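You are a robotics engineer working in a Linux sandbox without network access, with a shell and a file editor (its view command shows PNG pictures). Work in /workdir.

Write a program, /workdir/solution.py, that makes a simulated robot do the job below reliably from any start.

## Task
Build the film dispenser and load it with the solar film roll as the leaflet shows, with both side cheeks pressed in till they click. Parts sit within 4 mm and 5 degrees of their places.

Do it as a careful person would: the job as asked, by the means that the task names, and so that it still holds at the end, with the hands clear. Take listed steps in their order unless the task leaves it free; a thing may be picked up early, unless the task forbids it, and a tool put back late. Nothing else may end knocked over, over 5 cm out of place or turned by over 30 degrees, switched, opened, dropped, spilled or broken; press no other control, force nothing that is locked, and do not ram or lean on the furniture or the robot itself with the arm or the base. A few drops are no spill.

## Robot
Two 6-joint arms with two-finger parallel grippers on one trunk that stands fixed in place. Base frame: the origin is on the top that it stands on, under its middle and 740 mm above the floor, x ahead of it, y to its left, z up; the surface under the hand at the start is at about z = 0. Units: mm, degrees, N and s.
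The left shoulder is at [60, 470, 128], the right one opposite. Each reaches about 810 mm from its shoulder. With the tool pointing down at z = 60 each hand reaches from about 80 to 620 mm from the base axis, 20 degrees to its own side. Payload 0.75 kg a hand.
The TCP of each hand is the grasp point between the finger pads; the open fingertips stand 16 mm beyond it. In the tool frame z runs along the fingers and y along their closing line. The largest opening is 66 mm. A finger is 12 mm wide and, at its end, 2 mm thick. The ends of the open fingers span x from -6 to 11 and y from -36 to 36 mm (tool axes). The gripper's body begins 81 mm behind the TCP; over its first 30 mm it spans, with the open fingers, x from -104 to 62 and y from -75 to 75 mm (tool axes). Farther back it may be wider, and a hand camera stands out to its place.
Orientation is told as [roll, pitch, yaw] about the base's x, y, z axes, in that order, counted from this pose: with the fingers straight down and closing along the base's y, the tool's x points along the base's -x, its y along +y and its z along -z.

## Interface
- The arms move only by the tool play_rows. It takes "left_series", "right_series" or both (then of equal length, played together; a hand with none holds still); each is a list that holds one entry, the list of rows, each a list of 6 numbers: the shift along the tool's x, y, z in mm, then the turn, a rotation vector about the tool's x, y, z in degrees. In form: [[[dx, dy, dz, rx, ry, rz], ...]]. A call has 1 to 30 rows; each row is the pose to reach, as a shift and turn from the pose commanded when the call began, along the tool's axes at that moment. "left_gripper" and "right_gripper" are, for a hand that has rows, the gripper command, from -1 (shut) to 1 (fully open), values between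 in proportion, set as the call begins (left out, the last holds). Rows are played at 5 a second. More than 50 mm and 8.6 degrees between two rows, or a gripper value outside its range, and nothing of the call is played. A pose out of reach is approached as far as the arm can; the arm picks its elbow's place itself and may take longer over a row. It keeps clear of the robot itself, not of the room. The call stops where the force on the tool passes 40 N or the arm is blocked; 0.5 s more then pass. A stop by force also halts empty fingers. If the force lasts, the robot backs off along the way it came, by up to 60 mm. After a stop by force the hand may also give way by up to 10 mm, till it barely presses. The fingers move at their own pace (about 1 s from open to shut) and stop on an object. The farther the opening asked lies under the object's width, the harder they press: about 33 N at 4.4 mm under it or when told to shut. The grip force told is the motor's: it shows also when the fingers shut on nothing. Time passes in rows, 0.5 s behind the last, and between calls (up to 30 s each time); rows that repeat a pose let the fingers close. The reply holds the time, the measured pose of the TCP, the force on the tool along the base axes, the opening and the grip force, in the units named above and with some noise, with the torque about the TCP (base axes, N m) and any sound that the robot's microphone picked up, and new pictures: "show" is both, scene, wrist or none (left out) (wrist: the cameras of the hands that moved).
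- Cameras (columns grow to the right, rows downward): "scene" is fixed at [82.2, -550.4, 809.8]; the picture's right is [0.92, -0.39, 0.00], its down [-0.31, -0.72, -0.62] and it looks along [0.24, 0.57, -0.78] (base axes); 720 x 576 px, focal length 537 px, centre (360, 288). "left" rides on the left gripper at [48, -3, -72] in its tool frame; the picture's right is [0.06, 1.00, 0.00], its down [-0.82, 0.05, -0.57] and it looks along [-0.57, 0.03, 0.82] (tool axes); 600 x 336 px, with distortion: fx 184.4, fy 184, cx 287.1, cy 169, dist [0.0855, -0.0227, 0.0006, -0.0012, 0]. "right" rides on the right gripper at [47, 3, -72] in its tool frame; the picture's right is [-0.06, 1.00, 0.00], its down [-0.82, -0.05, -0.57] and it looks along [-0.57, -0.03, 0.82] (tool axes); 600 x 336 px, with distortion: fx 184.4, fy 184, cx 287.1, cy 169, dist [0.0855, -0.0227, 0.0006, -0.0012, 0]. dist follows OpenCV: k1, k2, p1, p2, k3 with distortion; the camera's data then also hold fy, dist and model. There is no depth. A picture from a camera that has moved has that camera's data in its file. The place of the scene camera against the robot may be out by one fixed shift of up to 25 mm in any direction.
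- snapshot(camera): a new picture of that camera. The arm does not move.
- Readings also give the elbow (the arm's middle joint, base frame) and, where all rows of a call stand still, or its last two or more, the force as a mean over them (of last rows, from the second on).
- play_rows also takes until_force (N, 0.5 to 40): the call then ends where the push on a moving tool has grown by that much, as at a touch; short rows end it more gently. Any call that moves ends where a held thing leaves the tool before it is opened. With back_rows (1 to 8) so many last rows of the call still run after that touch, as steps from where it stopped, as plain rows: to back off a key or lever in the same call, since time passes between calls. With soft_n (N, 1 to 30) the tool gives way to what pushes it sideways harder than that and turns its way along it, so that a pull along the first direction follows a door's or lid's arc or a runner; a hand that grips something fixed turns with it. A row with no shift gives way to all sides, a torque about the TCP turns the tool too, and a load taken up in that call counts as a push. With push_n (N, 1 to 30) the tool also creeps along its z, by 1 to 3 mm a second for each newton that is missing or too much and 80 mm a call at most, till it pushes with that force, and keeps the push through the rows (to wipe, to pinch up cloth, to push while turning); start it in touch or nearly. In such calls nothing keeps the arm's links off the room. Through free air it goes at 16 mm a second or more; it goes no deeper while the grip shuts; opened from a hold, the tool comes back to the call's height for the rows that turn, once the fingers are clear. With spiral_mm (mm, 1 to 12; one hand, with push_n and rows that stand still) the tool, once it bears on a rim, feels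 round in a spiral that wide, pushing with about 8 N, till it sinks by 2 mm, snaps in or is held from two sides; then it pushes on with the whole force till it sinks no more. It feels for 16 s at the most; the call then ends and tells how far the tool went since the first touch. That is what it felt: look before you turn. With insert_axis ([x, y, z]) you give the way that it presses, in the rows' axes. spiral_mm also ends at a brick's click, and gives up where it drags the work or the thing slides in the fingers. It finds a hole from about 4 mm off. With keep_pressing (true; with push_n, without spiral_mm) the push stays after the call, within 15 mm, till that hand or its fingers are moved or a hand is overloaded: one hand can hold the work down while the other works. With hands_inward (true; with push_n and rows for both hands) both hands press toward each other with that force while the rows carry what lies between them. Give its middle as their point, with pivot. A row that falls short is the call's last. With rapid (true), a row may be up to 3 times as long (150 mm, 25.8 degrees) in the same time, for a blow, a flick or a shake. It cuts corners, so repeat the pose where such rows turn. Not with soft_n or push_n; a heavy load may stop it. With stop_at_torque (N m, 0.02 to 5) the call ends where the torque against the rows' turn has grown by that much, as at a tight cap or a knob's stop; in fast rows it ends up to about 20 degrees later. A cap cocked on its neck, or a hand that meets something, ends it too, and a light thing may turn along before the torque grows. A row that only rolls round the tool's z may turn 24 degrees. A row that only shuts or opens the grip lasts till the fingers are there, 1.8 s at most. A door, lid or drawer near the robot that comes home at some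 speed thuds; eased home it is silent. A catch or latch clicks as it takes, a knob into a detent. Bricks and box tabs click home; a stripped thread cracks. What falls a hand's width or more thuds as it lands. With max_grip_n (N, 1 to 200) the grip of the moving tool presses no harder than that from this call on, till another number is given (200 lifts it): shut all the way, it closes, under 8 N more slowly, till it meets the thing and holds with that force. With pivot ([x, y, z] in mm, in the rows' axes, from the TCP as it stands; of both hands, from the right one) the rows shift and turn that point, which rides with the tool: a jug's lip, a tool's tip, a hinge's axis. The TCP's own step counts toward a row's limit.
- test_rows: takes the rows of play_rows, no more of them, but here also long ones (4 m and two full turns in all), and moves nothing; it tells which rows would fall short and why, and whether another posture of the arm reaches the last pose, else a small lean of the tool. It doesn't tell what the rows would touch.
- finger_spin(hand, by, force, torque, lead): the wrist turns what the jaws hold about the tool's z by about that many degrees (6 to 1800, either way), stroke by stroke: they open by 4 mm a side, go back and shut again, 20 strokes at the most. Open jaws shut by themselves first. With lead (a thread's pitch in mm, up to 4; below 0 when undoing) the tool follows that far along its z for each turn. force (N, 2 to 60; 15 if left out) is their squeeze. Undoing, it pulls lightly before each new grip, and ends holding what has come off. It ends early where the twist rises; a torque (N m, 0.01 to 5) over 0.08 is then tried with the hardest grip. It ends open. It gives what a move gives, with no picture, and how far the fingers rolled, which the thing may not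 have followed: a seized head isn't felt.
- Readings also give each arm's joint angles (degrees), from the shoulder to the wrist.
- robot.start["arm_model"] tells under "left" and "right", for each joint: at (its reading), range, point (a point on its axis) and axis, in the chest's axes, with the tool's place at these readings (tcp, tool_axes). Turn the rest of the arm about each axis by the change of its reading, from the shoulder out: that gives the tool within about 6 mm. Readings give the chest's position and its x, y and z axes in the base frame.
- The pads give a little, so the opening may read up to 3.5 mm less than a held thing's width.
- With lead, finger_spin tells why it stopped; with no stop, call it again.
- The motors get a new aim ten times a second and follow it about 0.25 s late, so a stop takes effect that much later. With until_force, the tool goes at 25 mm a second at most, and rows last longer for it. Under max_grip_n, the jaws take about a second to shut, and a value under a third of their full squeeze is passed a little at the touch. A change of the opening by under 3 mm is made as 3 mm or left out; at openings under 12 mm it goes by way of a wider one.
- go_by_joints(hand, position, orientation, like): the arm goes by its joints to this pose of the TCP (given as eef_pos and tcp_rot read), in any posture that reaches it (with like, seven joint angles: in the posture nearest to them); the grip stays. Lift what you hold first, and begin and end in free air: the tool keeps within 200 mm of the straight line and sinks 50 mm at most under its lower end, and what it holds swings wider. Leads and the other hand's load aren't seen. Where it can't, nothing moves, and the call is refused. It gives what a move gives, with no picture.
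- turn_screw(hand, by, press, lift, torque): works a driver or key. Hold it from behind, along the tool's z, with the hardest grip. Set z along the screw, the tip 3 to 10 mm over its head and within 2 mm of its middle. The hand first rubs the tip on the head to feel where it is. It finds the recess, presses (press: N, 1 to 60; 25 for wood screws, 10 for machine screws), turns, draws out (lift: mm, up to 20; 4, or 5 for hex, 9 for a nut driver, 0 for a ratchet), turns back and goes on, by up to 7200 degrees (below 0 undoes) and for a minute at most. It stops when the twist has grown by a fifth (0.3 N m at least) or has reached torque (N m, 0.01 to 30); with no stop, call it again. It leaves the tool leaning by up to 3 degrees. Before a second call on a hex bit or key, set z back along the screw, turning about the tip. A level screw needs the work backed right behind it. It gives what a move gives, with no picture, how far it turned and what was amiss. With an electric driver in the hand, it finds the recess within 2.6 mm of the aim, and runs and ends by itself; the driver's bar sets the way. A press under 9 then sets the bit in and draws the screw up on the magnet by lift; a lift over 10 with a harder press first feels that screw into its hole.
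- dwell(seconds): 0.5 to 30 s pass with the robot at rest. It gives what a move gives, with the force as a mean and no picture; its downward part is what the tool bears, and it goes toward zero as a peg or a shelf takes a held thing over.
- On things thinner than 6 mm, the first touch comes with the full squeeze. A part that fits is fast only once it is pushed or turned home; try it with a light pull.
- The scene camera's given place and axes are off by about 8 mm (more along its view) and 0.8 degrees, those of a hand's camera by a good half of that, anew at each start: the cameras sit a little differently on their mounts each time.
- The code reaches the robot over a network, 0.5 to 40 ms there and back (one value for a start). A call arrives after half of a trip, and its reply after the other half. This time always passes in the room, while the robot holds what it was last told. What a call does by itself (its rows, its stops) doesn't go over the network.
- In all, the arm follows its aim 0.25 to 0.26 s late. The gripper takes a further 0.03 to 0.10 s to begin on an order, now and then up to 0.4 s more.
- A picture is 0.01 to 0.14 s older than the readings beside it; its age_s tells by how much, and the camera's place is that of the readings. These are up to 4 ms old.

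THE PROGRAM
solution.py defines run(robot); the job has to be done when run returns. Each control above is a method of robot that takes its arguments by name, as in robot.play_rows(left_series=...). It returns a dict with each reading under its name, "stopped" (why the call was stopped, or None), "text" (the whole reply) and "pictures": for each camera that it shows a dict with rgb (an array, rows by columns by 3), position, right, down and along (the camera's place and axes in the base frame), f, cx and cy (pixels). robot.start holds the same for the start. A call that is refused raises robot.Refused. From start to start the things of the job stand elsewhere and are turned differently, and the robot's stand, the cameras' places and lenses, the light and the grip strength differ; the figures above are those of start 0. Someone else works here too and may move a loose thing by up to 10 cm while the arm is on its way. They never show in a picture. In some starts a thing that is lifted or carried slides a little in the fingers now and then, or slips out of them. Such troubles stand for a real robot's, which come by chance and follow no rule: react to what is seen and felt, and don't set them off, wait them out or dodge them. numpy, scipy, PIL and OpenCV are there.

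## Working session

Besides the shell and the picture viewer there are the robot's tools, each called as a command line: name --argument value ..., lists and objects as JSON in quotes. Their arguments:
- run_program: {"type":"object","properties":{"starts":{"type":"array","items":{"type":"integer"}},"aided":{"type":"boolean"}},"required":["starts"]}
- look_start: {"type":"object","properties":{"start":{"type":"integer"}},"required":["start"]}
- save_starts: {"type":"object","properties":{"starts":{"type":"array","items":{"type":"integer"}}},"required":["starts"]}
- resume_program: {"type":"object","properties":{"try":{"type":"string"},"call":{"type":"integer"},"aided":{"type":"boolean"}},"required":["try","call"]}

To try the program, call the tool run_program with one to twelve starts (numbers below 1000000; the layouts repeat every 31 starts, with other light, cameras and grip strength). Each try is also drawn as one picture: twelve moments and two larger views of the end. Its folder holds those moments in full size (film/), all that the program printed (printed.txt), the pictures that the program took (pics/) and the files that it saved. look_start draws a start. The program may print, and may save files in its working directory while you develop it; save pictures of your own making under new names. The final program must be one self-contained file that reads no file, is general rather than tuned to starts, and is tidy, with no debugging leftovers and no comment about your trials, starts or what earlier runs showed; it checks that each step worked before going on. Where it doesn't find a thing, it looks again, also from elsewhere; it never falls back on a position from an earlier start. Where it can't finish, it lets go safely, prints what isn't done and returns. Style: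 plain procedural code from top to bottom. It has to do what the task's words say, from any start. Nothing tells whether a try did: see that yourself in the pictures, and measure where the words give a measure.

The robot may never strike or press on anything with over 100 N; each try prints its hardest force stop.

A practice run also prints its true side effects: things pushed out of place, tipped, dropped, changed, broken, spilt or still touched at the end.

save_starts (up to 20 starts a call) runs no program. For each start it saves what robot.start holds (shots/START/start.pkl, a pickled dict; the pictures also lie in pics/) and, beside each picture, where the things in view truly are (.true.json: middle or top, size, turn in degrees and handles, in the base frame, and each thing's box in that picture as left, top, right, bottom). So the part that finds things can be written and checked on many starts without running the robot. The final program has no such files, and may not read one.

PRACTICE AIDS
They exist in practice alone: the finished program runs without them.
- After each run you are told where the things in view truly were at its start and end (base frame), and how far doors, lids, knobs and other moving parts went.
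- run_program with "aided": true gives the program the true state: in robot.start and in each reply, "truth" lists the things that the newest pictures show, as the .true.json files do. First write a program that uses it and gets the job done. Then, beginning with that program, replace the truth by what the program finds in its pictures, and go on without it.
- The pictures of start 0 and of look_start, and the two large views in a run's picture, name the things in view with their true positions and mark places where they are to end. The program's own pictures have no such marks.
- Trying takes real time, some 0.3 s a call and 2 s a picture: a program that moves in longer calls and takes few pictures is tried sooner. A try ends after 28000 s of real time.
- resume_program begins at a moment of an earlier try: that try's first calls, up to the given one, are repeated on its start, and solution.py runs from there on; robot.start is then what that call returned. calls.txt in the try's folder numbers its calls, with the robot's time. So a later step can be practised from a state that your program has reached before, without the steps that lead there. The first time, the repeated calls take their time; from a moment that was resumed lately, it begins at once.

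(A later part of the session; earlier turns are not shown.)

```bash
cd /workdir; cat src/1_geometry.py src/2_shapes.py src/3_arm.py
```

```text
"""Builds the film dispenser and loads it with the solar film roll.

The hand cameras find the parts and, by looking at the base, measure the errors of the arms. One hand
then fetches a part while the other one watches it being lined up with its seat. Poses are 4 x 4
matrices; lengths are in mm, angles in degrees, forces in N.
"""
from functools import cache
from itertools import product
from types import SimpleNamespace as Record

import cv2
import numpy as np
from numpy.linalg import inv, norm
from scipy.optimize import least_squares
from scipy.spatial import ConvexHull
from scipy.spatial.transform import Rotation


class Trouble(Exception):
    """A step did not go as planned."""


# ---------------------------------------------------------------- poses

X, Y, Z = range(3)


def shift(x, y, z):
    pose = np.zeros(np.broadcast(x, y, z).shape + (4, 4)) + np.eye(4)
    pose[..., X, 3], pose[..., Y, 3], pose[..., Z, 3] = x, y, z
    return pose


def turn(axis, angle):
    pose = np.zeros(np.shape(angle) + (4, 4)) + np.eye(4)
    i, j = (axis + 1) % 3, (axis + 2) % 3
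    pose[..., i, i] = pose[..., j, j] = np.cos(np.radians(angle))
    pose[..., j, i] = np.sin(np.radians(angle))
    pose[..., i, j] = -pose[..., j, i]
    return pose


def step(change):
    """The pose for a shift and a rotation vector."""
    change = np.array(change, float)
    pose = shift(*change.T[:3])
    pose[..., :3, :3] = Rotation.from_rotvec(change[..., 3:], degrees=True).as_matrix()
    return pose


def unstep(pose):
    rotation = Rotation.from_matrix(pose[..., :3, :3]).as_rotvec(degrees=True)
    return np.concatenate([pose[..., :3, 3], rotation], -1)


def apply(pose, points):
    return points @ pose[..., :3, :3].swapaxes(-1, -2) + pose[..., None, :3, 3]


def unit(vectors):
    return vectors / (norm(vectors, axis=-1, keepdims=True) + 1e-12)


# ---------------------------------------------------------------- shapes of the things

GREY, RIM, YELLOW, BLUE, TEAL, WHITE, BLACK, OTHER = range(8)


def solid(points, colour):
    """A convex body: its bounding planes, and its edges as two ends and two face normals."""
    points = np.array(points, float)
    hull = ConvexHull(points)
    faces = np.round(hull.equations, 5) + 0.0
    edges = []
    for i, corners in enumerate(hull.simplices):
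        for k, j in enumerate(hull.neighbors[i]):
            skin_side = np.ptp(points[:, Z]) < 0.3 and max(faces[i, Z], faces[j, Z]) < 0.9
            if j > i and faces[i, :3] @ faces[j, :3] < 0.9999 and not skin_side:
                edges.append([*points[np.delete(corners, k)], faces[i, :3], faces[j, :3]])
    return Record(planes=np.unique(faces, axis=0), first=np.array([0]), colour=np.array([colour]),
                  edges=np.array(edges), owner=np.zeros(len(edges), int))


def box(x, y, z, colour):
    return solid(list(product(x, y, z)), colour)


def rod(half_length, radius, colour, sides=24):
    angles = np.arange(sides) * 2 * np.pi / sides
    ring = radius * np.c_[np.cos(angles), np.sin(angles)]
    return solid([(x, y, z) for x in (-half_length, half_length) for y, z in ring], colour)


def join(shapes):
    planes = np.cumsum([0] + [len(shape.planes) for shape in shapes])
    bodies = np.cumsum([0] + [len(shape.first) for shape in shapes])
    return Record(planes=np.vstack([shape.planes for shape in shapes]),
                  first=np.concatenate([shape.first + n for shape, n in zip(shapes, planes)]),
                  colour=np.concatenate([shape.colour for shape in shapes]),
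                  edges=np.vstack([shape.edges for shape in shapes]),
                  owner=np.concatenate([shape.owner + n for shape, n in zip(shapes, bodies)]))


def placed(shape, pose):
    edges = shape.edges @ pose[:3, :3].T
    edges[:, :2] += pose[:3, 3]
    return Record(planes=shape.planes @ inv(pose), first=shape.first, colour=shape.colour, edges=edges,
                  owner=shape.owner)


def cast(shape, eye, rays, margin=0.0):
    """How far each ray runs until it meets the shape (inf: never), and which body it meets."""
    rate = rays.astype('f4') @ shape.planes[:, :3].T.astype('f4')
    height = (shape.planes[:, :3] @ eye + shape.planes[:, 3] - margin).astype('f4')
    crossing = -height / np.where(abs(rate) < 1e-9, 1e-9, rate)
    entry = np.maximum.reduceat(np.where(rate <= -1e-9, crossing, -1e9), shape.first, axis=1)
    leave = np.minimum.reduceat(np.where(rate > -1e-9, crossing, 1e9), shape.first, axis=1)
    entry = np.where((entry < leave) & (leave > 0), entry, np.inf)
    return entry.min(1), entry.argmin(1)


def distance_to(shape, points):
    """A lower bound of each point's distance from the shape."""
    planes = shape.planes.astype('f4')
    heights = planes[:, :3] @ points.reshape(-1, 3).T.astype('f4') + planes[:, 3:]
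    bodies = [body.max(0) for body in np.split(heights, shape.first[1:])]
    return np.min(bodies, axis=0).reshape(points.shape[:-1])


PLATE_TOP, END_WALL_TOP, SIDE_WALL_TOP = 5.8, 17.8, 20.4
CHANNEL_X, CHANNEL_Y = 128.3, 2.6
CHEEK_FOOT = 72.0  # below the cheek's origin, which is where the fingers pinch its tower
INNER_NOTCH, OUTER_NOTCH, NOTCH_FLOOR = 22.1, 60.3, 30.0
ROLLER_RADIUS, PIN_RADIUS, FILM_RADIUS = 11.0, 4.0, 27.0


def base_shape():
    """x runs from channel to channel, and the FILM OUT stripe lies towards -y."""
    channel = []
    for side in (-1, 1):
        section = [(5.5, PLATE_TOP), (5.5, END_WALL_TOP), (7.1, SIDE_WALL_TOP - 0.1),
                   (11.6, SIDE_WALL_TOP - 0.1), (11.6, PLATE_TOP)]
        end = (side * 75.85, side * 81.2)
        channel += [solid([(side * x, y, z) for x, z in section for y in (-76.5, 76.5)], GREY),
                    box((side * 7.1, side * 11.6), (-76.5, 76.5), (SIDE_WALL_TOP - 0.1, SIDE_WALL_TOP), RIM),
                    box((-11.4, 11.4), end, (PLATE_TOP, END_WALL_TOP - 0.1), GREY),
                    box((-11.4, 11.4), end, (END_WALL_TOP - 0.1, END_WALL_TOP), RIM)]
    return join([box((-150, 150), (-92.5, 92.5), (0, PLATE_TOP), GREY),
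                 box((-110.8, 110.8), (-91.4, -74.4), (PLATE_TOP, PLATE_TOP + 0.2), YELLOW),
                 *[placed(join(channel), shift(x, CHANNEL_Y, 0)) for x in (-CHANNEL_X, CHANNEL_X)]])


def cheek_shape():
    """x runs through the cheek, y along its foot."""
    def tooth(left, right, low, top):
        return [(left, low), (right, low), (right, top - 4.4), (right - 2.6, top), (left + 2.6, top),
                (left, top - 4.4)]

    teeth = [tooth(INNER_NOTCH + 4.7, OUTER_NOTCH - 4.7, 20, 50), tooth(OUTER_NOTCH + 4.7, 75, 20, 50),
             tooth(4.6, 13.5, 70, 120)]
    halves = [[(75, 0), (75, NOTCH_FLOOR)], [(17.4, 20), (17.4, 46), (13.5, 54)], [(13.5, 40), (13.5, 84.8)]]
    profiles = teeth + [[(-y, z) for y, z in profile] for profile in teeth]
    profiles += [half + [(-y, z) for y, z in half] for half in halves]
    return join([solid([(x, y, z - CHEEK_FOOT) for x in (-5, 5) for y, z in profile], BLUE)
                 for profile in profiles])


def roller_shape(colour):
    return join([rod(120, ROLLER_RADIUS, colour), rod(138, PIN_RADIUS, OTHER, 8)])


@cache
def fingers_shape(width):
    """Both fingers in the tool's frame, from cross sections along them."""
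    sections = [(16, (-4, 7), (0, 2.5)), (-37, (-20, 23), (3, 25)), (-55, (-26, 36), (4, 20)),
                (-81, (-30, 38), (4, 20))]
    return join([solid([(x, side * (y + width / 2), z) for z, xs, ys in sections[i:i + 2]
                        for x in xs for y in ys], OTHER) for side in (-1, 1) for i in range(3)])


def row_of_balls(start, end, count):
    """Balls (x, y, z, radius) stand for whatever moves when room is checked."""
    return np.linspace(start, end, count)


BASE = base_shape()
CHEEK = cheek_shape()
CHEEK_IN_STAND = join([CHEEK, box((-11, 11), (-81, 81), (-9 - CHEEK_FOOT, 14 - CHEEK_FOOT), OTHER)])
FILM_ROLL = rod(119, FILM_RADIUS, TEAL, 32)
LEAFLET = join([solid([(x, y + back, z) for x in (-210, 210) for y, z in ((-97, 0), (50.5, 265))
                       for back in (0, 3)], WHITE),
                solid([(x, y, z) for x in (-190, 190) for y, z in ((-90, 0), (40, 235), (97, 0))], OTHER)])
CHEEK_BALLS = np.vstack([row_of_balls((0, -68, z - CHEEK_FOOT, 8), (0, 68, z - CHEEK_FOOT, 8), 9)
                         for z in (8, 42)] + [row_of_balls((0, 0, -10, 14), (0, 0, 36, 14), 3)])
ROLLER_BALLS = row_of_balls((-128, 0, 0, 12), (128, 0, 0, 12), 17)
FILM_BALLS = row_of_balls((-103, 0, 0, 30), (103, 0, 0, 30), 9)


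# ---------------------------------------------------------------- model of an arm

SHOULDERS = {'left': (60, 470, 128), 'right': (60, -470, 128)}
UPPER_ARM, FOREARM, HAND = (60, 0, 300), 300, 199.7
LOWEST_JOINTS = np.array([-165, -98, 30, -120, 12, -168])
HIGHEST_JOINTS = np.array([165, 65, 168, 120, 120, 168])
STIFFNESS = np.radians([43e3, 265e3, 227e3, 10.4e3, 37e3, 10.4e3])  # N mm per degree
OPEN = 66.0
UPPER_ARM_BALLS = row_of_balls((0, 0, 60, 42), (20, 0, 300, 50), 6)
FOREARM_BALLS = row_of_balls((0, 0, 0, 48), (250, 0, 0, 42), 7)
HAND_BALLS = np.vstack([row_of_balls((-14, -60, -97, 22), (-14, 60, -97, 22), 6),
                        row_of_balls((12, -60, -97, 22), (12, 60, -97, 22), 6),
                        row_of_balls((-55, 0, -122, 30), (-92, 0, -118, 36), 2),
                        row_of_balls((30, 0, -92, 14), (48, 0, -86, 18), 2),
                        row_of_balls((0, 0, -135, 44), (0, 0, -200, 48), 3)])
FINGER_BALLS = np.vstack([row_of_balls((side * 4, 1.5, 14, 2), (side * 13, 13, -40, 12), 6)
                          for side in (-1, 1)] + [(-16, 12, -62, 14), (16, 12, -62, 14)])
TRUNK_BALLS = np.vstack([[(0, 0, 20, 64), (0, 0, 70, 52)], row_of_balls((0, 0, 110, 32), (-180, 0, 600, 32), 12),
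                         *[[(x, y, 0, 112), (x, y, z - 20, 66)] for x, y, z in SHOULDERS.values()]])


def links(arm, q):
    """The frame behind each joint; the last one is the tool's."""
    q = np.moveaxis(np.asarray(q, float), -1, 0)
    waist = shift(*SHOULDERS[arm.name]) @ turn(Z, q[0])
    upper = waist @ turn(Y, q[1])
    elbow = upper @ shift(*UPPER_ARM) @ turn(Y, q[2] - 90)
    twist = elbow @ shift(FOREARM, 0, 0) @ turn(X, q[3])
    wrist = twist @ turn(Y, q[4])
    return waist, upper, elbow, twist, wrist, wrist @ turn(X, q[5]) @ shift(HAND, 0, 0) @ turn(Y, 90)


def tool_pose(arm, q=None):
    return links(arm, arm.q if q is None else q)[-1]


def joints_for(arm, pose):
    """Joint angles with the elbow up. A pose beyond the reach gives a stretched elbow."""
    x, y, z = np.moveaxis(pose[..., :3, 3] - HAND * pose[..., :3, Z] - SHOULDERS[arm.name], -1, 0)
    radius, upper = np.hypot(x, y), norm(UPPER_ARM)
    span = np.hypot(radius, z)
    cosine = (upper ** 2 + span ** 2 - FOREARM ** 2) / (2 * upper * span)
    rise = np.arctan2(z, radius) + np.arccos(np.clip(cosine, -1, 1))
    waist = np.degrees(np.arctan2(y, x))
    shoulder = np.degrees(np.arctan2(UPPER_ARM[Z], UPPER_ARM[X]) - rise)
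    dip = np.degrees(np.arctan2(upper * np.sin(rise) - z, radius - upper * np.cos(rise)))
    hand = turn(Y, -dip) @ turn(Z, -waist) @ pose @ turn(Y, -90)
    wrist = np.degrees([np.arctan2(hand[..., Y, X], -hand[..., Z, X]), np.arccos(hand[..., X, X].clip(-1, 1)),
                        np.arctan2(hand[..., X, Y], hand[..., X, Z])])
    return np.stack([waist, shoulder, dip - shoulder + 90, *wrist], -1)


def joint_room(q):
    """Degrees left before the nearest joint limit, or before the camera mount meets the forearm."""
    folded = np.interp(abs(q[..., 5]), (100, 140), (120, 98)) - q[..., 4]
    return np.minimum(np.minimum(q - LOWEST_JOINTS, HIGHEST_JOINTS - q).min(-1), folded)


def friction_band(arm, q):
    """Middle and half width of the range by which a resting joint's command may differ from its angle."""
    waist, _, elbow, twist, _, _ = links(arm, q)
    upper_load = (inv(waist) @ twist)[X, 3] / 400
    fore_load = waist[:3, X] @ elbow[:3, X]
    high = np.array([0.11, 0.22 - 0.34 * upper_load, -0.04 * fore_load, 0.14, 0.18, 0.2])
    low = np.array([-0.11, 0.3 - 1.93 * upper_load, -0.93 * fore_load, -0.14, -0.18, -0.2])
    return (high + low) / 2, np.maximum(0.43 * (high - low), 0.05)


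def give_under(arm, q, force):
    """How far beyond its angle each joint must be commanded for the tool to push with this force."""
    frames = links(arm, q)
    tip = frames[-1][:3, 3]
    levers = [np.cross(frame[:3, axis], tip - frame[:3, 3]) for frame, axis in zip(frames, (Z, Y, Y, X, Y, Z))]
    return np.array(levers) @ force / STIFFNESS


def carry_balls(pose, balls):
    centres = apply(pose, balls[:, :3])
    return np.concatenate([centres, np.broadcast_to(balls[:, 3:], centres.shape[:-1] + (1,))], -1)


def hand_balls(width):
    finger = FINGER_BALLS + (0, width / 2, 0, 0)
    return np.vstack([HAND_BALLS, finger, finger * (1, -1, 1, 1)])


def arm_balls(arm):
    """The room that an arm takes up now, and in the postures that it has claimed."""
    _, upper, elbow, _, _, tool = links(arm, [arm.q, *arm.claims])
    return np.concatenate([carry_balls(upper, UPPER_ARM_BALLS), carry_balls(elbow, FOREARM_BALLS),
                           carry_balls(tool, hand_balls(arm.width))], 1).reshape(-1, 4)
```

```bash
cd /workdir; cat src/4_vision.py
```

```text
# ---------------------------------------------------------------- pictures

PICTURE = np.array([600, 336])


def project(lens, points):
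    x, y = np.moveaxis(points[..., :2] / np.maximum(points[..., 2:], 1e-3), -1, 0)
    k1, k2, p1, p2, k3 = lens.distortion
    square = np.minimum(x * x + y * y, 3.8)
    gain = 1 + square * (k1 + square * (k2 + square * k3))
    bent = [x * gain + 2 * p1 * x * y + p2 * (square + 2 * x * x),
            y * gain + 2 * p2 * x * y + p1 * (square + 2 * y * y)]
    return np.stack(bent, -1) * lens.focal + lens.centre


def rays_through(lens, pixels):
    rays = np.concatenate([(pixels - lens.centre) / lens.focal, np.ones_like(pixels[..., :1])], -1)
    for _ in range(5):
        rays[..., :2] += 0.9 * (pixels - project(lens, rays)) / lens.focal
    return rays


def in_picture(pixels, border):
    return ((pixels > border) & (pixels < PICTURE - 1 - border)).all(-1)


def sample(image, pixels):
    return cv2.remap(image, pixels.astype('f4'), None, cv2.INTER_LINEAR, borderMode=cv2.BORDER_REPLICATE)


def log_colours(rgb):
    """Red over green, blue over green, and green itself, as logarithms."""
    red, green, blue = np.moveaxis(np.log(rgb + 8), -1, 0)
    return np.stack([red - green, blue - green, green], -1)


def table_tint(images):
    """The grey-green of the table as one camera renders it."""
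    red, blue, level = log_colours(np.array(images)[:, ::2, ::2]).reshape(-1, 3).T
    lit = (level > 4.1) & (level < 5.5)
    counts = np.histogram2d(red[lit], blue[lit], bins=80, range=[(-0.5, 0.3), (-0.45, 0.35)])[0]
    counts = cv2.GaussianBlur(counts, (0, 0), 1.5)
    peaks = (counts == cv2.dilate(counts, np.ones((5, 5)))) & (counts > 0.04 * counts.max())
    tints = np.argwhere(peaks) * 0.01 - (0.495, 0.445)
    odds = np.log(counts[peaks]) - ((tints.sum(1) + 0.16) / 0.05) ** 2 / 2 - (np.ptp(tints, 1) / 0.25) ** 2 / 2
    near = lit & (norm(np.c_[red, blue] - tints[odds.argmax()], axis=1) < 0.035)
    return np.median([red[near], blue[near]], axis=1)


def relative_colours(image, tint):
    """Log colours counted from the table's, which takes out colour cast and exposure."""
    colours = log_colours(image) - (*tint, 0)
    table = (norm(colours[..., :2], axis=-1) < 0.04) & (colours[..., 2] > 4.1)
    level = np.median(colours[table][:, 2]) if table.sum() > 3000 else 5.1
    return (colours - (0, 0, level)).astype('f4')


def likeness(colours, colour):
    """How well relative colours suit one of the things' colours, from 0 to 1."""
    def over(value, softness):
        return 0.5 + 0.5 * np.tanh(value / softness)

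    red, blue, level = np.moveaxis(colours, -1, 0)
    if colour == YELLOW:
        return over(-blue - 0.1 - 0.8 * np.maximum(red, 0.15), 0.1)
    if colour == BLUE:
        return over(blue - 0.32, 0.07)
    if colour == TEAL:
        return over(0.03 - red, 0.05) * over(blue - 0.07, 0.03) * over(0.36 - blue, 0.05)
    if colour == BLACK:
        return over(-level - 0.55, 0.15) * over(0.33 - blue, 0.06) * over(red + 0.15, 0.06)
    neutral = (over(red + blue - 0.11, 0.05) * over(0.33 - blue, 0.06) * over(0.17 - red + blue, 0.06)
               * over(red + 0.06, 0.05))
    return neutral * (over(level + 0.3, 0.25) if colour == WHITE else over(0.5 - level, 0.1))


def set_camera(view, errors):
    """Places a view's camera, given the arm's six joint errors and the six of the camera's mount."""
    view.in_tool = step(errors[6:]) @ view.mount
    view.camera = tool_pose(view.arm, view.reading + errors[:6]) @ view.in_tool
    return view.camera


def free_depth(view, scenery, rays):
    """How deep the camera sees along each ray, past its fingers, the robot and the other things."""
    depth = cast(view.fingers, view.in_tool[:3, 3], rays @ view.in_tool[:3, :3].T, view.arm.finger_margin)[0]
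    eye, directions = view.camera[:3, 3], rays @ view.camera[:3, :3].T
    for shape in scenery:
        depth = np.minimum(depth, cast(shape, eye, directions, 1.5)[0])
    centres, radii = view.balls[:, :3] - eye, view.balls[:, 3] + 3
    along = unit(directions) @ centres.T
    hit = (along > 0) & ((centres ** 2).sum(1) - along ** 2 < radii ** 2)
    return np.minimum(depth, np.where(hit, along - radii, np.inf).min(1) / norm(rays, axis=1))


# ---------------------------------------------------------------- fitting a shape to its edges

VIEW_SPREAD = np.array([1.2, 1.2, 1.2, 0.2, 0.2, 0.2])  # what calibration leaves of a camera's error
BLUR_SPREAD = 0.3  # pixels by which an outline may look too wide or too narrow


def outline(view, shape, pose, scenery, gap=4):
    """Points on the edges of the shape that should show in the view, with outward normals."""
    seen_as = inv(view.camera) @ pose
    eye, rotation = inv(seen_as)[:3, 3], seen_as[:3, :3]
    faces = shape.edges[:, 2:]
    facing = ((eye - shape.edges[:, :1]) * faces).sum(2) > 0
    colours = shape.colour[shape.owner]
    skin = facing.all(1) & ((colours == RIM) | (colours == YELLOW)) & (faces.prod(1).sum(1) < 0.9)
    edges = np.flatnonzero(((facing.sum(1) == 1) | skin) & (colours != OTHER))
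    ends = apply(seen_as, shape.edges[edges, :2])
    lengths = norm(ends[:, 1] - ends[:, 0], axis=1) * view.lens.focal[0] / ends[..., Z].mean(1).clip(60)
    counts = np.clip(lengths / gap, 1, 80).astype(int)
    edges = np.repeat(edges, counts)
    spans = shape.edges[edges, 1] - shape.edges[edges, 0]
    points = shape.edges[edges, 0] + spans * np.concatenate([(np.arange(n) + 0.5) / n for n in counts])[:, None]
    seen = apply(seen_as, points)
    pixels = project(view.lens, seen)
    keep = (seen[:, Z] > 15) & in_picture(pixels, 4)
    edges, spans, points, seen, pixels = edges[keep], spans[keep], points[keep], seen[keep], pixels[keep]
    normals = unit(project(view.lens, apply(seen_as, points + 0.2 * unit(spans))) - pixels)[:, ::-1] * (-1, 1)

    def look_beside(offset):
        depth, body = cast(shape, eye, rays_through(view.lens, pixels + offset * normals) @ rotation)
        return depth, np.where(np.isfinite(depth), body, -1)

    (depth_a, body_a), (depth_b, body_b) = look_beside(-0.25), look_beside(0.25)
    owner, colour, colour_of = shape.owner[edges], colours[edges], np.r_[shape.colour, -1]
    normals[body_b == owner] *= -1
    beside = colour_of[np.where(body_b == owner, body_a, body_b)]
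    keep = ((body_a == owner) | (body_b == owner)) & (np.minimum(depth_a, depth_b) > seen[:, Z] - 4)
    keep &= (beside != colour) & (colour_of[look_beside(2.5)[1]] != colour)
    keep &= ~((colour == GREY) & (beside >= 0)) & ~((colour == RIM) & (beside == YELLOW))
    for offset in (-2, 2):
        keep &= free_depth(view, scenery, rays_through(view.lens, pixels + offset * normals)) > seen[:, Z]
    moved = project(view.lens, apply(seen_as @ step(0.01 * np.eye(6)), points[keep]))
    slopes = ((moved - pixels[keep]) * normals[keep]).sum(2).T / 0.01
    return Record(points=points[keep], pixels=pixels[keep], normals=normals[keep], colour=colour[keep],
                  beside=beside[keep], slopes=slopes)


def match_edges(view, edge, reach):
    """For each outline point: how far out along its normal the picture's edge lies, and how sure that is."""
    offsets = np.arange(-reach - 2.5, reach + 2.51, 0.5)
    pixels = edge.pixels[:, None] + edge.normals[:, None] * offsets[:, None]
    along = edge.normals[:, None, ::-1] * (-1, 1)
    rgb, colours = (np.mean([sample(image, pixels + k * along) for k in (-1, 0, 1)], 0)
                    for image in (view.image, view.colours))
    inner, outer = slice(1, -9), slice(9, -1)
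    sure = np.zeros((len(pixels), len(offsets) - 10))
    for colour in np.unique(edge.colour):
        mine = edge.colour == colour
        like = likeness(colours[mine], colour)
        sure[mine] = like[:, inner] * (1 - like[:, outer])
        if colour == RIM:
            darker = np.clip((colours[mine, 2:-8, 2] - colours[mine, 8:-2, 2]) / 0.2, 0, 1)
            sure[mine] = np.where(edge.beside[mine, None] >= 0, like[:, inner] * darker, sure[mine])
    by_tint = (edge.colour == GREY) | ((edge.colour == RIM) & (edge.beside < 0))
    contrast = np.where(by_tint[:, None, None], (-0.5, 1, -0.5), unit(rgb[:, outer] - rgb[:, inner]))
    change = rgb[:, 2:] - rgb[:, :-2]
    before, here, after = ((change[:, 3 + k:k - 5] * contrast).sum(2) for k in range(3))
    sure *= (here >= before) & (here > after) & (here > np.where(by_tint, 1, 2.5)[:, None])
    sure *= in_picture(pixels[:, 5:-5], 2)
    strength = np.sqrt(here.clip(0) / (here.clip(0) + 20))
    best = np.arange(len(pixels)), (sure * strength * np.exp(-0.5 * (offsets[5:-5] / reach) ** 2)).argmax(1)
    fraction = (before - after)[best] / np.minimum(before - 2 * here + after, -1e-6)[best]
    return offsets[5:-5][best[1]] + 0.25 * fraction.clip(-1, 1), sure[best]


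def adjoint(pose):
    """Turns a small step in the frame of pose's parent into the same motion as a step of pose."""
    return unstep(inv(pose) @ step(0.01 * np.eye(6)) @ pose).T / 0.01


def guess(shape, pose, spread):
    return Record(shape=shape, pose=pose, spread=spread)


def fit(views, guesses, scenery, reaches=(10, 6, 4, 3), trusted=None):
    """Moves guessed shapes onto the edges in the pictures. All cameras but the trusted one may give a little."""
    count, middle = len(guesses), guesses[0].pose
    spreads = [item.spread for item in guesses] + [VIEW_SPREAD * (0.01 if view is trusted else 1) for view in views]
    prior = np.diag(np.r_[np.ravel(spreads), np.full(count * len(views), BLUR_SPREAD)] ** -2.0)
    state = np.zeros(len(prior))
    for reach in reaches:
        steps = step(state[:6 * len(spreads)].reshape(-1, 6))
        poses = [item.pose @ moved for item, moved in zip(guesses, steps)]
        shapes = [placed(item.shape, pose) for item, pose in zip(guesses, poses)]
        rows = []
        for blur, (v, k) in enumerate(product(range(len(views)), range(count)), 6 * len(spreads)):
            pose = middle @ steps[count + v] @ inv(middle) @ poses[k]
            edge = outline(views[v], guesses[k].shape, pose, scenery + shapes[:k] + shapes[k + 1:])
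            slopes = np.zeros((len(edge.pixels), len(state)))
            slopes[:, 6 * k:6 * k + 6] = edge.slopes
            slopes[:, 6 * (count + v):6 * (count + v) + 6] = edge.slopes @ adjoint(inv(middle) @ pose)
            slopes[:, blur] = 1
            offsets, sure = match_edges(views[v], edge, reach) if len(slopes) else np.zeros((2, 0))
            rows.append((slopes, offsets - state[blur] + slopes @ state, sure, np.full(len(sure), k)))
        slopes, misses, sure, owners = map(np.concatenate, zip(*rows))
        for scale in np.maximum(reach / np.array([1, 2, 4, 4]), 0.7):
            weights = (sure > 0.25) * sure / (1 + ((misses - slopes @ state) / scale) ** 2) ** 2
            covariance = inv(slopes.T @ (slopes * weights[:, None]) + prior)
            state = covariance @ slopes.T @ (weights * misses)
    good = (sure > 0.25) & (abs(misses - slopes @ state) < 1.2)
    found = []
    for k, item in enumerate(guesses):
        own, hits = slice(6 * k, 6 * k + 6), good[owners == k]
        found.append(Record(shape=item.shape, pose=item.pose @ step(state[own]), change=state[own],
                            covariance=covariance[own, own], spread=np.sqrt(np.diag(covariance)[own]),
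                            count=hits.sum(), share=hits.sum() / max(len(hits), 1)))
    return found


# ---------------------------------------------------------------- searching the table

CELL = 4.0
TABLE_GRID = np.stack(np.meshgrid(np.arange(-120, 780, CELL), np.arange(-780, 720, CELL)), -1)


def colour_map(views, colour, height):
    """The table from above at one height: +1 where the views show the colour, -1 where not, 0 if unseen."""
    total, weight = 0, 0
    points = np.dstack([TABLE_GRID, np.full(TABLE_GRID.shape[:2], height)])
    for view in views:
        seen = apply(inv(view.camera), points)
        pixels = project(view.lens, seen)
        shows = (seen[..., Z] > 40) & in_picture(pixels, 2) & (sample(view.depth, pixels / 4) > seen[..., Z])
        sharpness = shows * (view.camera[Z, 3] - height) * 1e5 / norm(seen, axis=-1).clip(200) ** 3
        total += sharpness * (2 * sample(likeness(view.colours, colour), pixels) - 1)
        weight += sharpness
    return (total / (weight + 0.05)).astype('f4')


def pattern_kernel(patches, yaw):
    """Each patch is a weight and the ranges of |x| and y that it covers."""
    size = int(max(np.hypot(x[1], max(np.abs(y))) for _, x, y in patches) / CELL) + 1
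    u, v = np.meshgrid(*[np.arange(-size, size + 1) * CELL] * 2)
    x, y = np.tensordot(turn(Z, -yaw)[:2, :2], [u, v], 1)
    covers = [(abs(x) >= xs[0]) & (abs(x) <= xs[1]) & (y >= ys[0]) & (y <= ys[1]) for _, xs, ys in patches]
    return sum(patch[0] * cover / cover.sum() for patch, cover in zip(patches, covers)).astype('f4')


def usable_depth(view, scenery, colour):
    """A coarse picture of how deep the view sees; nought where a known thing accounts for the colour."""
    pixels = np.stack(np.meshgrid(*[np.arange(0.0, size, 4) for size in PICTURE]), -1)
    rays = rays_through(view.lens, pixels).reshape(-1, 3)
    depth = free_depth(view, [], rays)
    for shape in scenery:
        if colour in shape.colour:
            meets, body = cast(shape, view.camera[:3, 3], rays @ view.camera[:3, :3].T, 3)
            depth[np.isfinite(meets) & (shape.colour[body] == colour)] = 0
    return cv2.erode(depth.clip(0, 5000).reshape(pixels.shape[:2]).astype('f4'), np.ones((2, 2)))


def search(views, pattern, scenery, count):
    """The best few places for a pattern of colour patches at given heights."""
    for view in views:
        view.depth = usable_depth(view, scenery, pattern.layers[0][0])
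    maps = [colour_map(views, colour, height) for colour, height, _ in pattern.layers]
    yaws = np.arange(0, pattern.period, 4)
    scores = np.array([sum(cv2.filter2D(image, -1, pattern_kernel(patches, yaw), borderType=cv2.BORDER_CONSTANT)
                           for image, (_, _, patches) in zip(maps, pattern.layers)) for yaw in yaws])
    best, places = scores.max(0), []
    while len(places) < count and best.max() > 0.2:
        row, column = np.unravel_index(best.argmax(), best.shape)
        pose = shift(*TABLE_GRID[row, column], 0) @ turn(Z, yaws[scores[:, row, column].argmax()])
        places.append(Record(pose=pose @ pattern.rest, score=best.max()))
        best[(abs((TABLE_GRID - pose[:2, 3]) @ pose[:2, :2]) < pattern.extent).all(-1)] = 0
    return places
```

```bash
cd /workdir; cat src/5_motion.py
```

```text
# ---------------------------------------------------------------- moving

TUCKED = np.array([0, -12, 88, 0, 100, 0])  # hand high up and near its own shoulder
LOW_FLOOR, HIGH_FLOOR = 55, 130  # what is not modelled lies below these: racks and stands, or any part
TRAVEL_ROOM = 25


def read(world, reply):
    for arm in world.arms:
        roll, pitch, yaw = reply[arm.name + '_tcp_rot']
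        pose = shift(*reply[arm.name + '_eef_pos']) @ turn(Z, yaw) @ turn(Y, pitch) @ turn(X, roll) @ turn(Y, 180)
        arm.reading = joints_for(arm, pose)
        arm.q = arm.reading + arm.errors[:6]
        arm.width = reply[arm.name + '_gripper_width']
        if arm.load:
            arm.load.pose = tool_pose(arm) @ arm.grip


def at_rest(arm):
    """The command under which the joints stay where they are."""
    return arm.reading + friction_band(arm, arm.q)[0]


def play(world, arm, aims, **options):
    """Commands a series of joint angles. Rows count from the last command, which arm.aim keeps."""
    series = []
    for start, end in zip([arm.aim, *aims], aims):
        change = unstep(inv(tool_pose(arm, start)) @ tool_pose(arm, end))
        series += list(np.linspace(start, end, 2 + int(max(norm(change[:3]) / 45, norm(change[3:]) / 7.5)))[1:])
    for batch in np.array_split(series, 1 + len(series) // 23):
        rows = unstep(inv(tool_pose(arm, arm.aim)) @ tool_pose(arm, batch))
        try:
            reply = world.robot.play_rows(**{arm.name + '_series': [rows.tolist()]}, **options)
        except world.robot.Refused as refusal:
            raise Trouble(f'a move was refused: {refusal}')
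        read(world, reply)
        arm.aim = batch[-1]
        if reply['stopped']:
            arm.aim = at_rest(arm)
            raise Trouble(f'the {arm.name} hand was stopped: {reply["stopped"]}')
    return reply


def follow(world, arm, path, touching=False):
    """Takes the joints along a path, leading them by as much as gravity and friction hold them back."""
    lead, aims = arm.aim - arm.reading, []
    for before, q in zip([arm.q, *path], path):
        middle, half = friction_band(arm, q)
        lead = np.clip(lead + 8 * (q - before), middle - half, middle + half)
        aims.append(q - arm.errors[:6] + lead)
    reply = play(world, arm, aims + [aims[-1]] * 2 + [aims[-1] - lead + middle])
    if not touching:
        arm.aim = at_rest(arm)
    return reply


def straight_path(arm, start, end, pace):
    """Joint angles along a straight line of the tool, pace mm apart."""
    change = unstep(inv(start) @ end)
    count = 1 + int(max(norm(change[:3]) / pace, norm(change[3:]) / 4))
    return joints_for(arm, start @ step(np.linspace(0 * change, change, count + 1)[1:]))


def slide(world, arm, pose, pace=15, touching=False):
    path = straight_path(arm, tool_pose(arm), pose, pace)
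    if joint_room(path).min() < min(-6, joint_room(arm.q) - 1):
        raise Trouble(f'the {arm.name} hand cannot reach there')
    return follow(world, arm, path, touching)


def settle(world, arm, pose, tolerance=0.6, pace=15):
    """Moves straight to a pose in free air and corrects what the soft joints leave."""
    for _ in range(4):
        slide(world, arm, pose, pace)
        miss = unstep(inv(pose) @ tool_pose(arm))
        if max(norm(miss[:3]), norm(miss[3:]) * 1.5) < tolerance:
            return


def set_fingers(world, arm, width):
    play(world, arm, [arm.aim] * 7, **{arm.name + '_gripper': min(width, OPEN) / (OPEN / 2) - 1})


def other_arm(world, arm):
    return world.arms[arm is world.arms[0]]


def scenery(world, *skip):
    """The shapes of all things whose places are known."""
    return [placed(thing.shape, thing.pose) for thing in world.things
            if thing.pose is not None and not any(thing is left_out for left_out in skip)]


def clearance(world, arm, q, skip=None, width=None, floor=0, loaded=True, alone=False):
    """The smallest gap that the arm and its load leave, for each posture."""
    _, _, elbow, _, _, tool = links(arm, q)
    balls = hand_balls(arm.width if width is None else width)
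    if arm.load and loaded:
        balls = np.vstack([balls, carry_balls(arm.grip, arm.load.kind.balls)])
    balls = np.concatenate([carry_balls(elbow, FOREARM_BALLS), carry_balls(tool, balls)], -2)
    centres = balls[..., :3]
    robot = TRUNK_BALLS if alone else np.vstack([TRUNK_BALLS, arm_balls(other_arm(world, arm))])
    squares = (centres ** 2).sum(-1)[..., None] + (robot[:, :3] ** 2).sum(1) - 2 * centres @ robot[:, :3].T
    gaps = np.minimum(centres[..., Z] - floor, (np.sqrt(squares) - robot[:, 3]).min(-1) - 10)
    for shape in scenery(world, skip, arm.load):
        gaps = np.minimum(gaps, distance_to(shape, centres))
    return (gaps - balls[..., 3]).min(-1)


def joint_path(arm, corners):
    """Rows through a few postures, evenly paced, with a gentle start and end."""
    fine = np.vstack([np.linspace(a, b, 12) for a, b in zip(corners, corners[1:])])
    moves = unstep(inv(tool_pose(arm, fine[:-1])) @ tool_pose(arm, fine[1:]))
    rows = np.r_[0, np.cumsum(np.maximum(norm(moves[:, :3], axis=1) / 32, norm(moves[:, 3:], axis=1) / 6))]
    pace = np.ones(int(rows[-1]) + 3)
    pace[[0, -1]] = 0.3
    return np.array([np.interp(np.cumsum(pace) / pace.sum() * rows[-1], rows, angles) for angles in fine.T]).T


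def route(world, arm, goal):
    """The shortest clear way to a posture, drawing the hand up and in as far as that needs."""
    ways = []
    for first, second, roll in product((0, 0.15, 0.35, 0.65, 1), (0, 0.15, 0.35, 0.65, 1), range(4)):
        corners = np.array([arm.q, arm.q, goal, goal])
        corners[1:3, 1:5] += np.array([[first], [second]]) * (TUCKED - corners[1:3])[:, 1:5]
        corners[1:3, 5] = ((arm.q[5], goal[5]), (arm.q[5], arm.q[5]), (goal[5], goal[5]), (0, 0))[roll]
        ways.append(corners)
    ways.sort(key=lambda corners: norm(np.diff(corners, axis=0) * (3, 3, 2, 1, 1, 1), axis=1).sum())
    ends = np.array([arm.q, goal])
    needed = min(TRAVEL_ROOM, clearance(world, arm, ends).min() - 2)
    height = min(0, clearance(world, arm, ends, floor=world.floor).min() - needed - 2)
    for corners in ways:
        path = joint_path(arm, corners)
        if (joint_room(path).min() > min(0, joint_room(ends).min()) - 3
                and clearance(world, arm, path, floor=world.floor + height).min() > needed):
            return path
    return None


def travel(world, arm, goal):
    if abs(goal - arm.q).max() < 1.5:
        return
    path = route(world, arm, goal)
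    if path is None:
        raise Trouble(f'the {arm.name} hand has no clear way')
    follow(world, arm, path)


def park(world, arm):
    travel(world, arm, TUCKED)


def look(world, arm):
    """Takes a picture with a hand at rest."""
    return taken_view(world, arm, play(world, arm, [arm.aim], show='wrist')['pictures'][arm.name])


def taken_view(world, arm, picture):
    axes = np.linalg.svd(np.array([picture['right'], picture['down'], picture['along']], float).T)
    told = shift(*picture['position'])
    told[:3, :3] = axes[0] @ axes[2]
    arm.lens = Record(focal=np.array([picture['f'], picture['fy']]), distortion=picture['dist'],
                      centre=np.array([picture['cx'], picture['cy']]))
    arm.mount = inv(tool_pose(arm, arm.reading)) @ told
    view = imagined_view(world, arm, arm.q)
    view.image = cv2.GaussianBlur(picture['rgb'].astype('f4'), (0, 0), 0.7)
    if arm.tint is not None:
        view.colours = relative_colours(view.image, arm.tint)
    return view


def imagined_view(world, arm, q):
    _, upper, _, _, _, _ = links(arm, q)
    balls = np.vstack([TRUNK_BALLS, carry_balls(upper, UPPER_ARM_BALLS), arm_balls(other_arm(world, arm))])
    view = Record(arm=arm, reading=q - arm.errors[:6], lens=arm.lens, mount=arm.mount, balls=balls,
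                  fingers=fingers_shape(round(arm.width)))
    set_camera(view, arm.errors)
    return view


def look_at(world, arm, targets, others, earlier=(), nearest=170):
    """Takes a picture from where it tells most about the targets, and unlike the earlier views."""
    azimuth, tilt, roll, distance, raised = world.random.uniform(
        (0, 0, 0, nearest, 0), (360, 75, 360, nearest + 190, 26), (6000, 5)).T
    cameras = (shift(*targets[0].pose[:3, 3]) @ turn(Z, azimuth) @ turn(Y, 180 - tilt) @ turn(Z, roll)
               @ shift(0, 0, -distance) @ turn(X, -raised))
    postures = joints_for(arm, cameras @ inv(step(arm.errors[6:]) @ arm.mount))
    postures = postures[joint_room(postures) > 4][:600]
    postures = postures[clearance(world, arm, postures, floor=world.floor) > TRAVEL_ROOM + 5][:45]
    shapes = [placed(target.shape, target.pose) for target in targets]
    worth = []
    for q in postures:
        view = imagined_view(world, arm, q)
        novelty = min([norm(view.reading - seen.reading) for seen in earlier if seen.arm is arm] + [120])
        worth.append(0.1 * novelty - 0.015 * norm(q - arm.q))
        for k, target in enumerate(targets):
            slopes = outline(view, target.shape, target.pose, others + shapes[:k] + shapes[k + 1:], 8).slopes
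            worth[-1] += np.linalg.slogdet(slopes.T @ slopes + 0.3 * np.eye(6))[1] / (1 + k)
    for q in postures[np.argsort(worth)[::-1][:6]]:
        path = route(world, arm, q)
        if path is not None:
            follow(world, arm, path)
            return look(world, arm)
    return None
```

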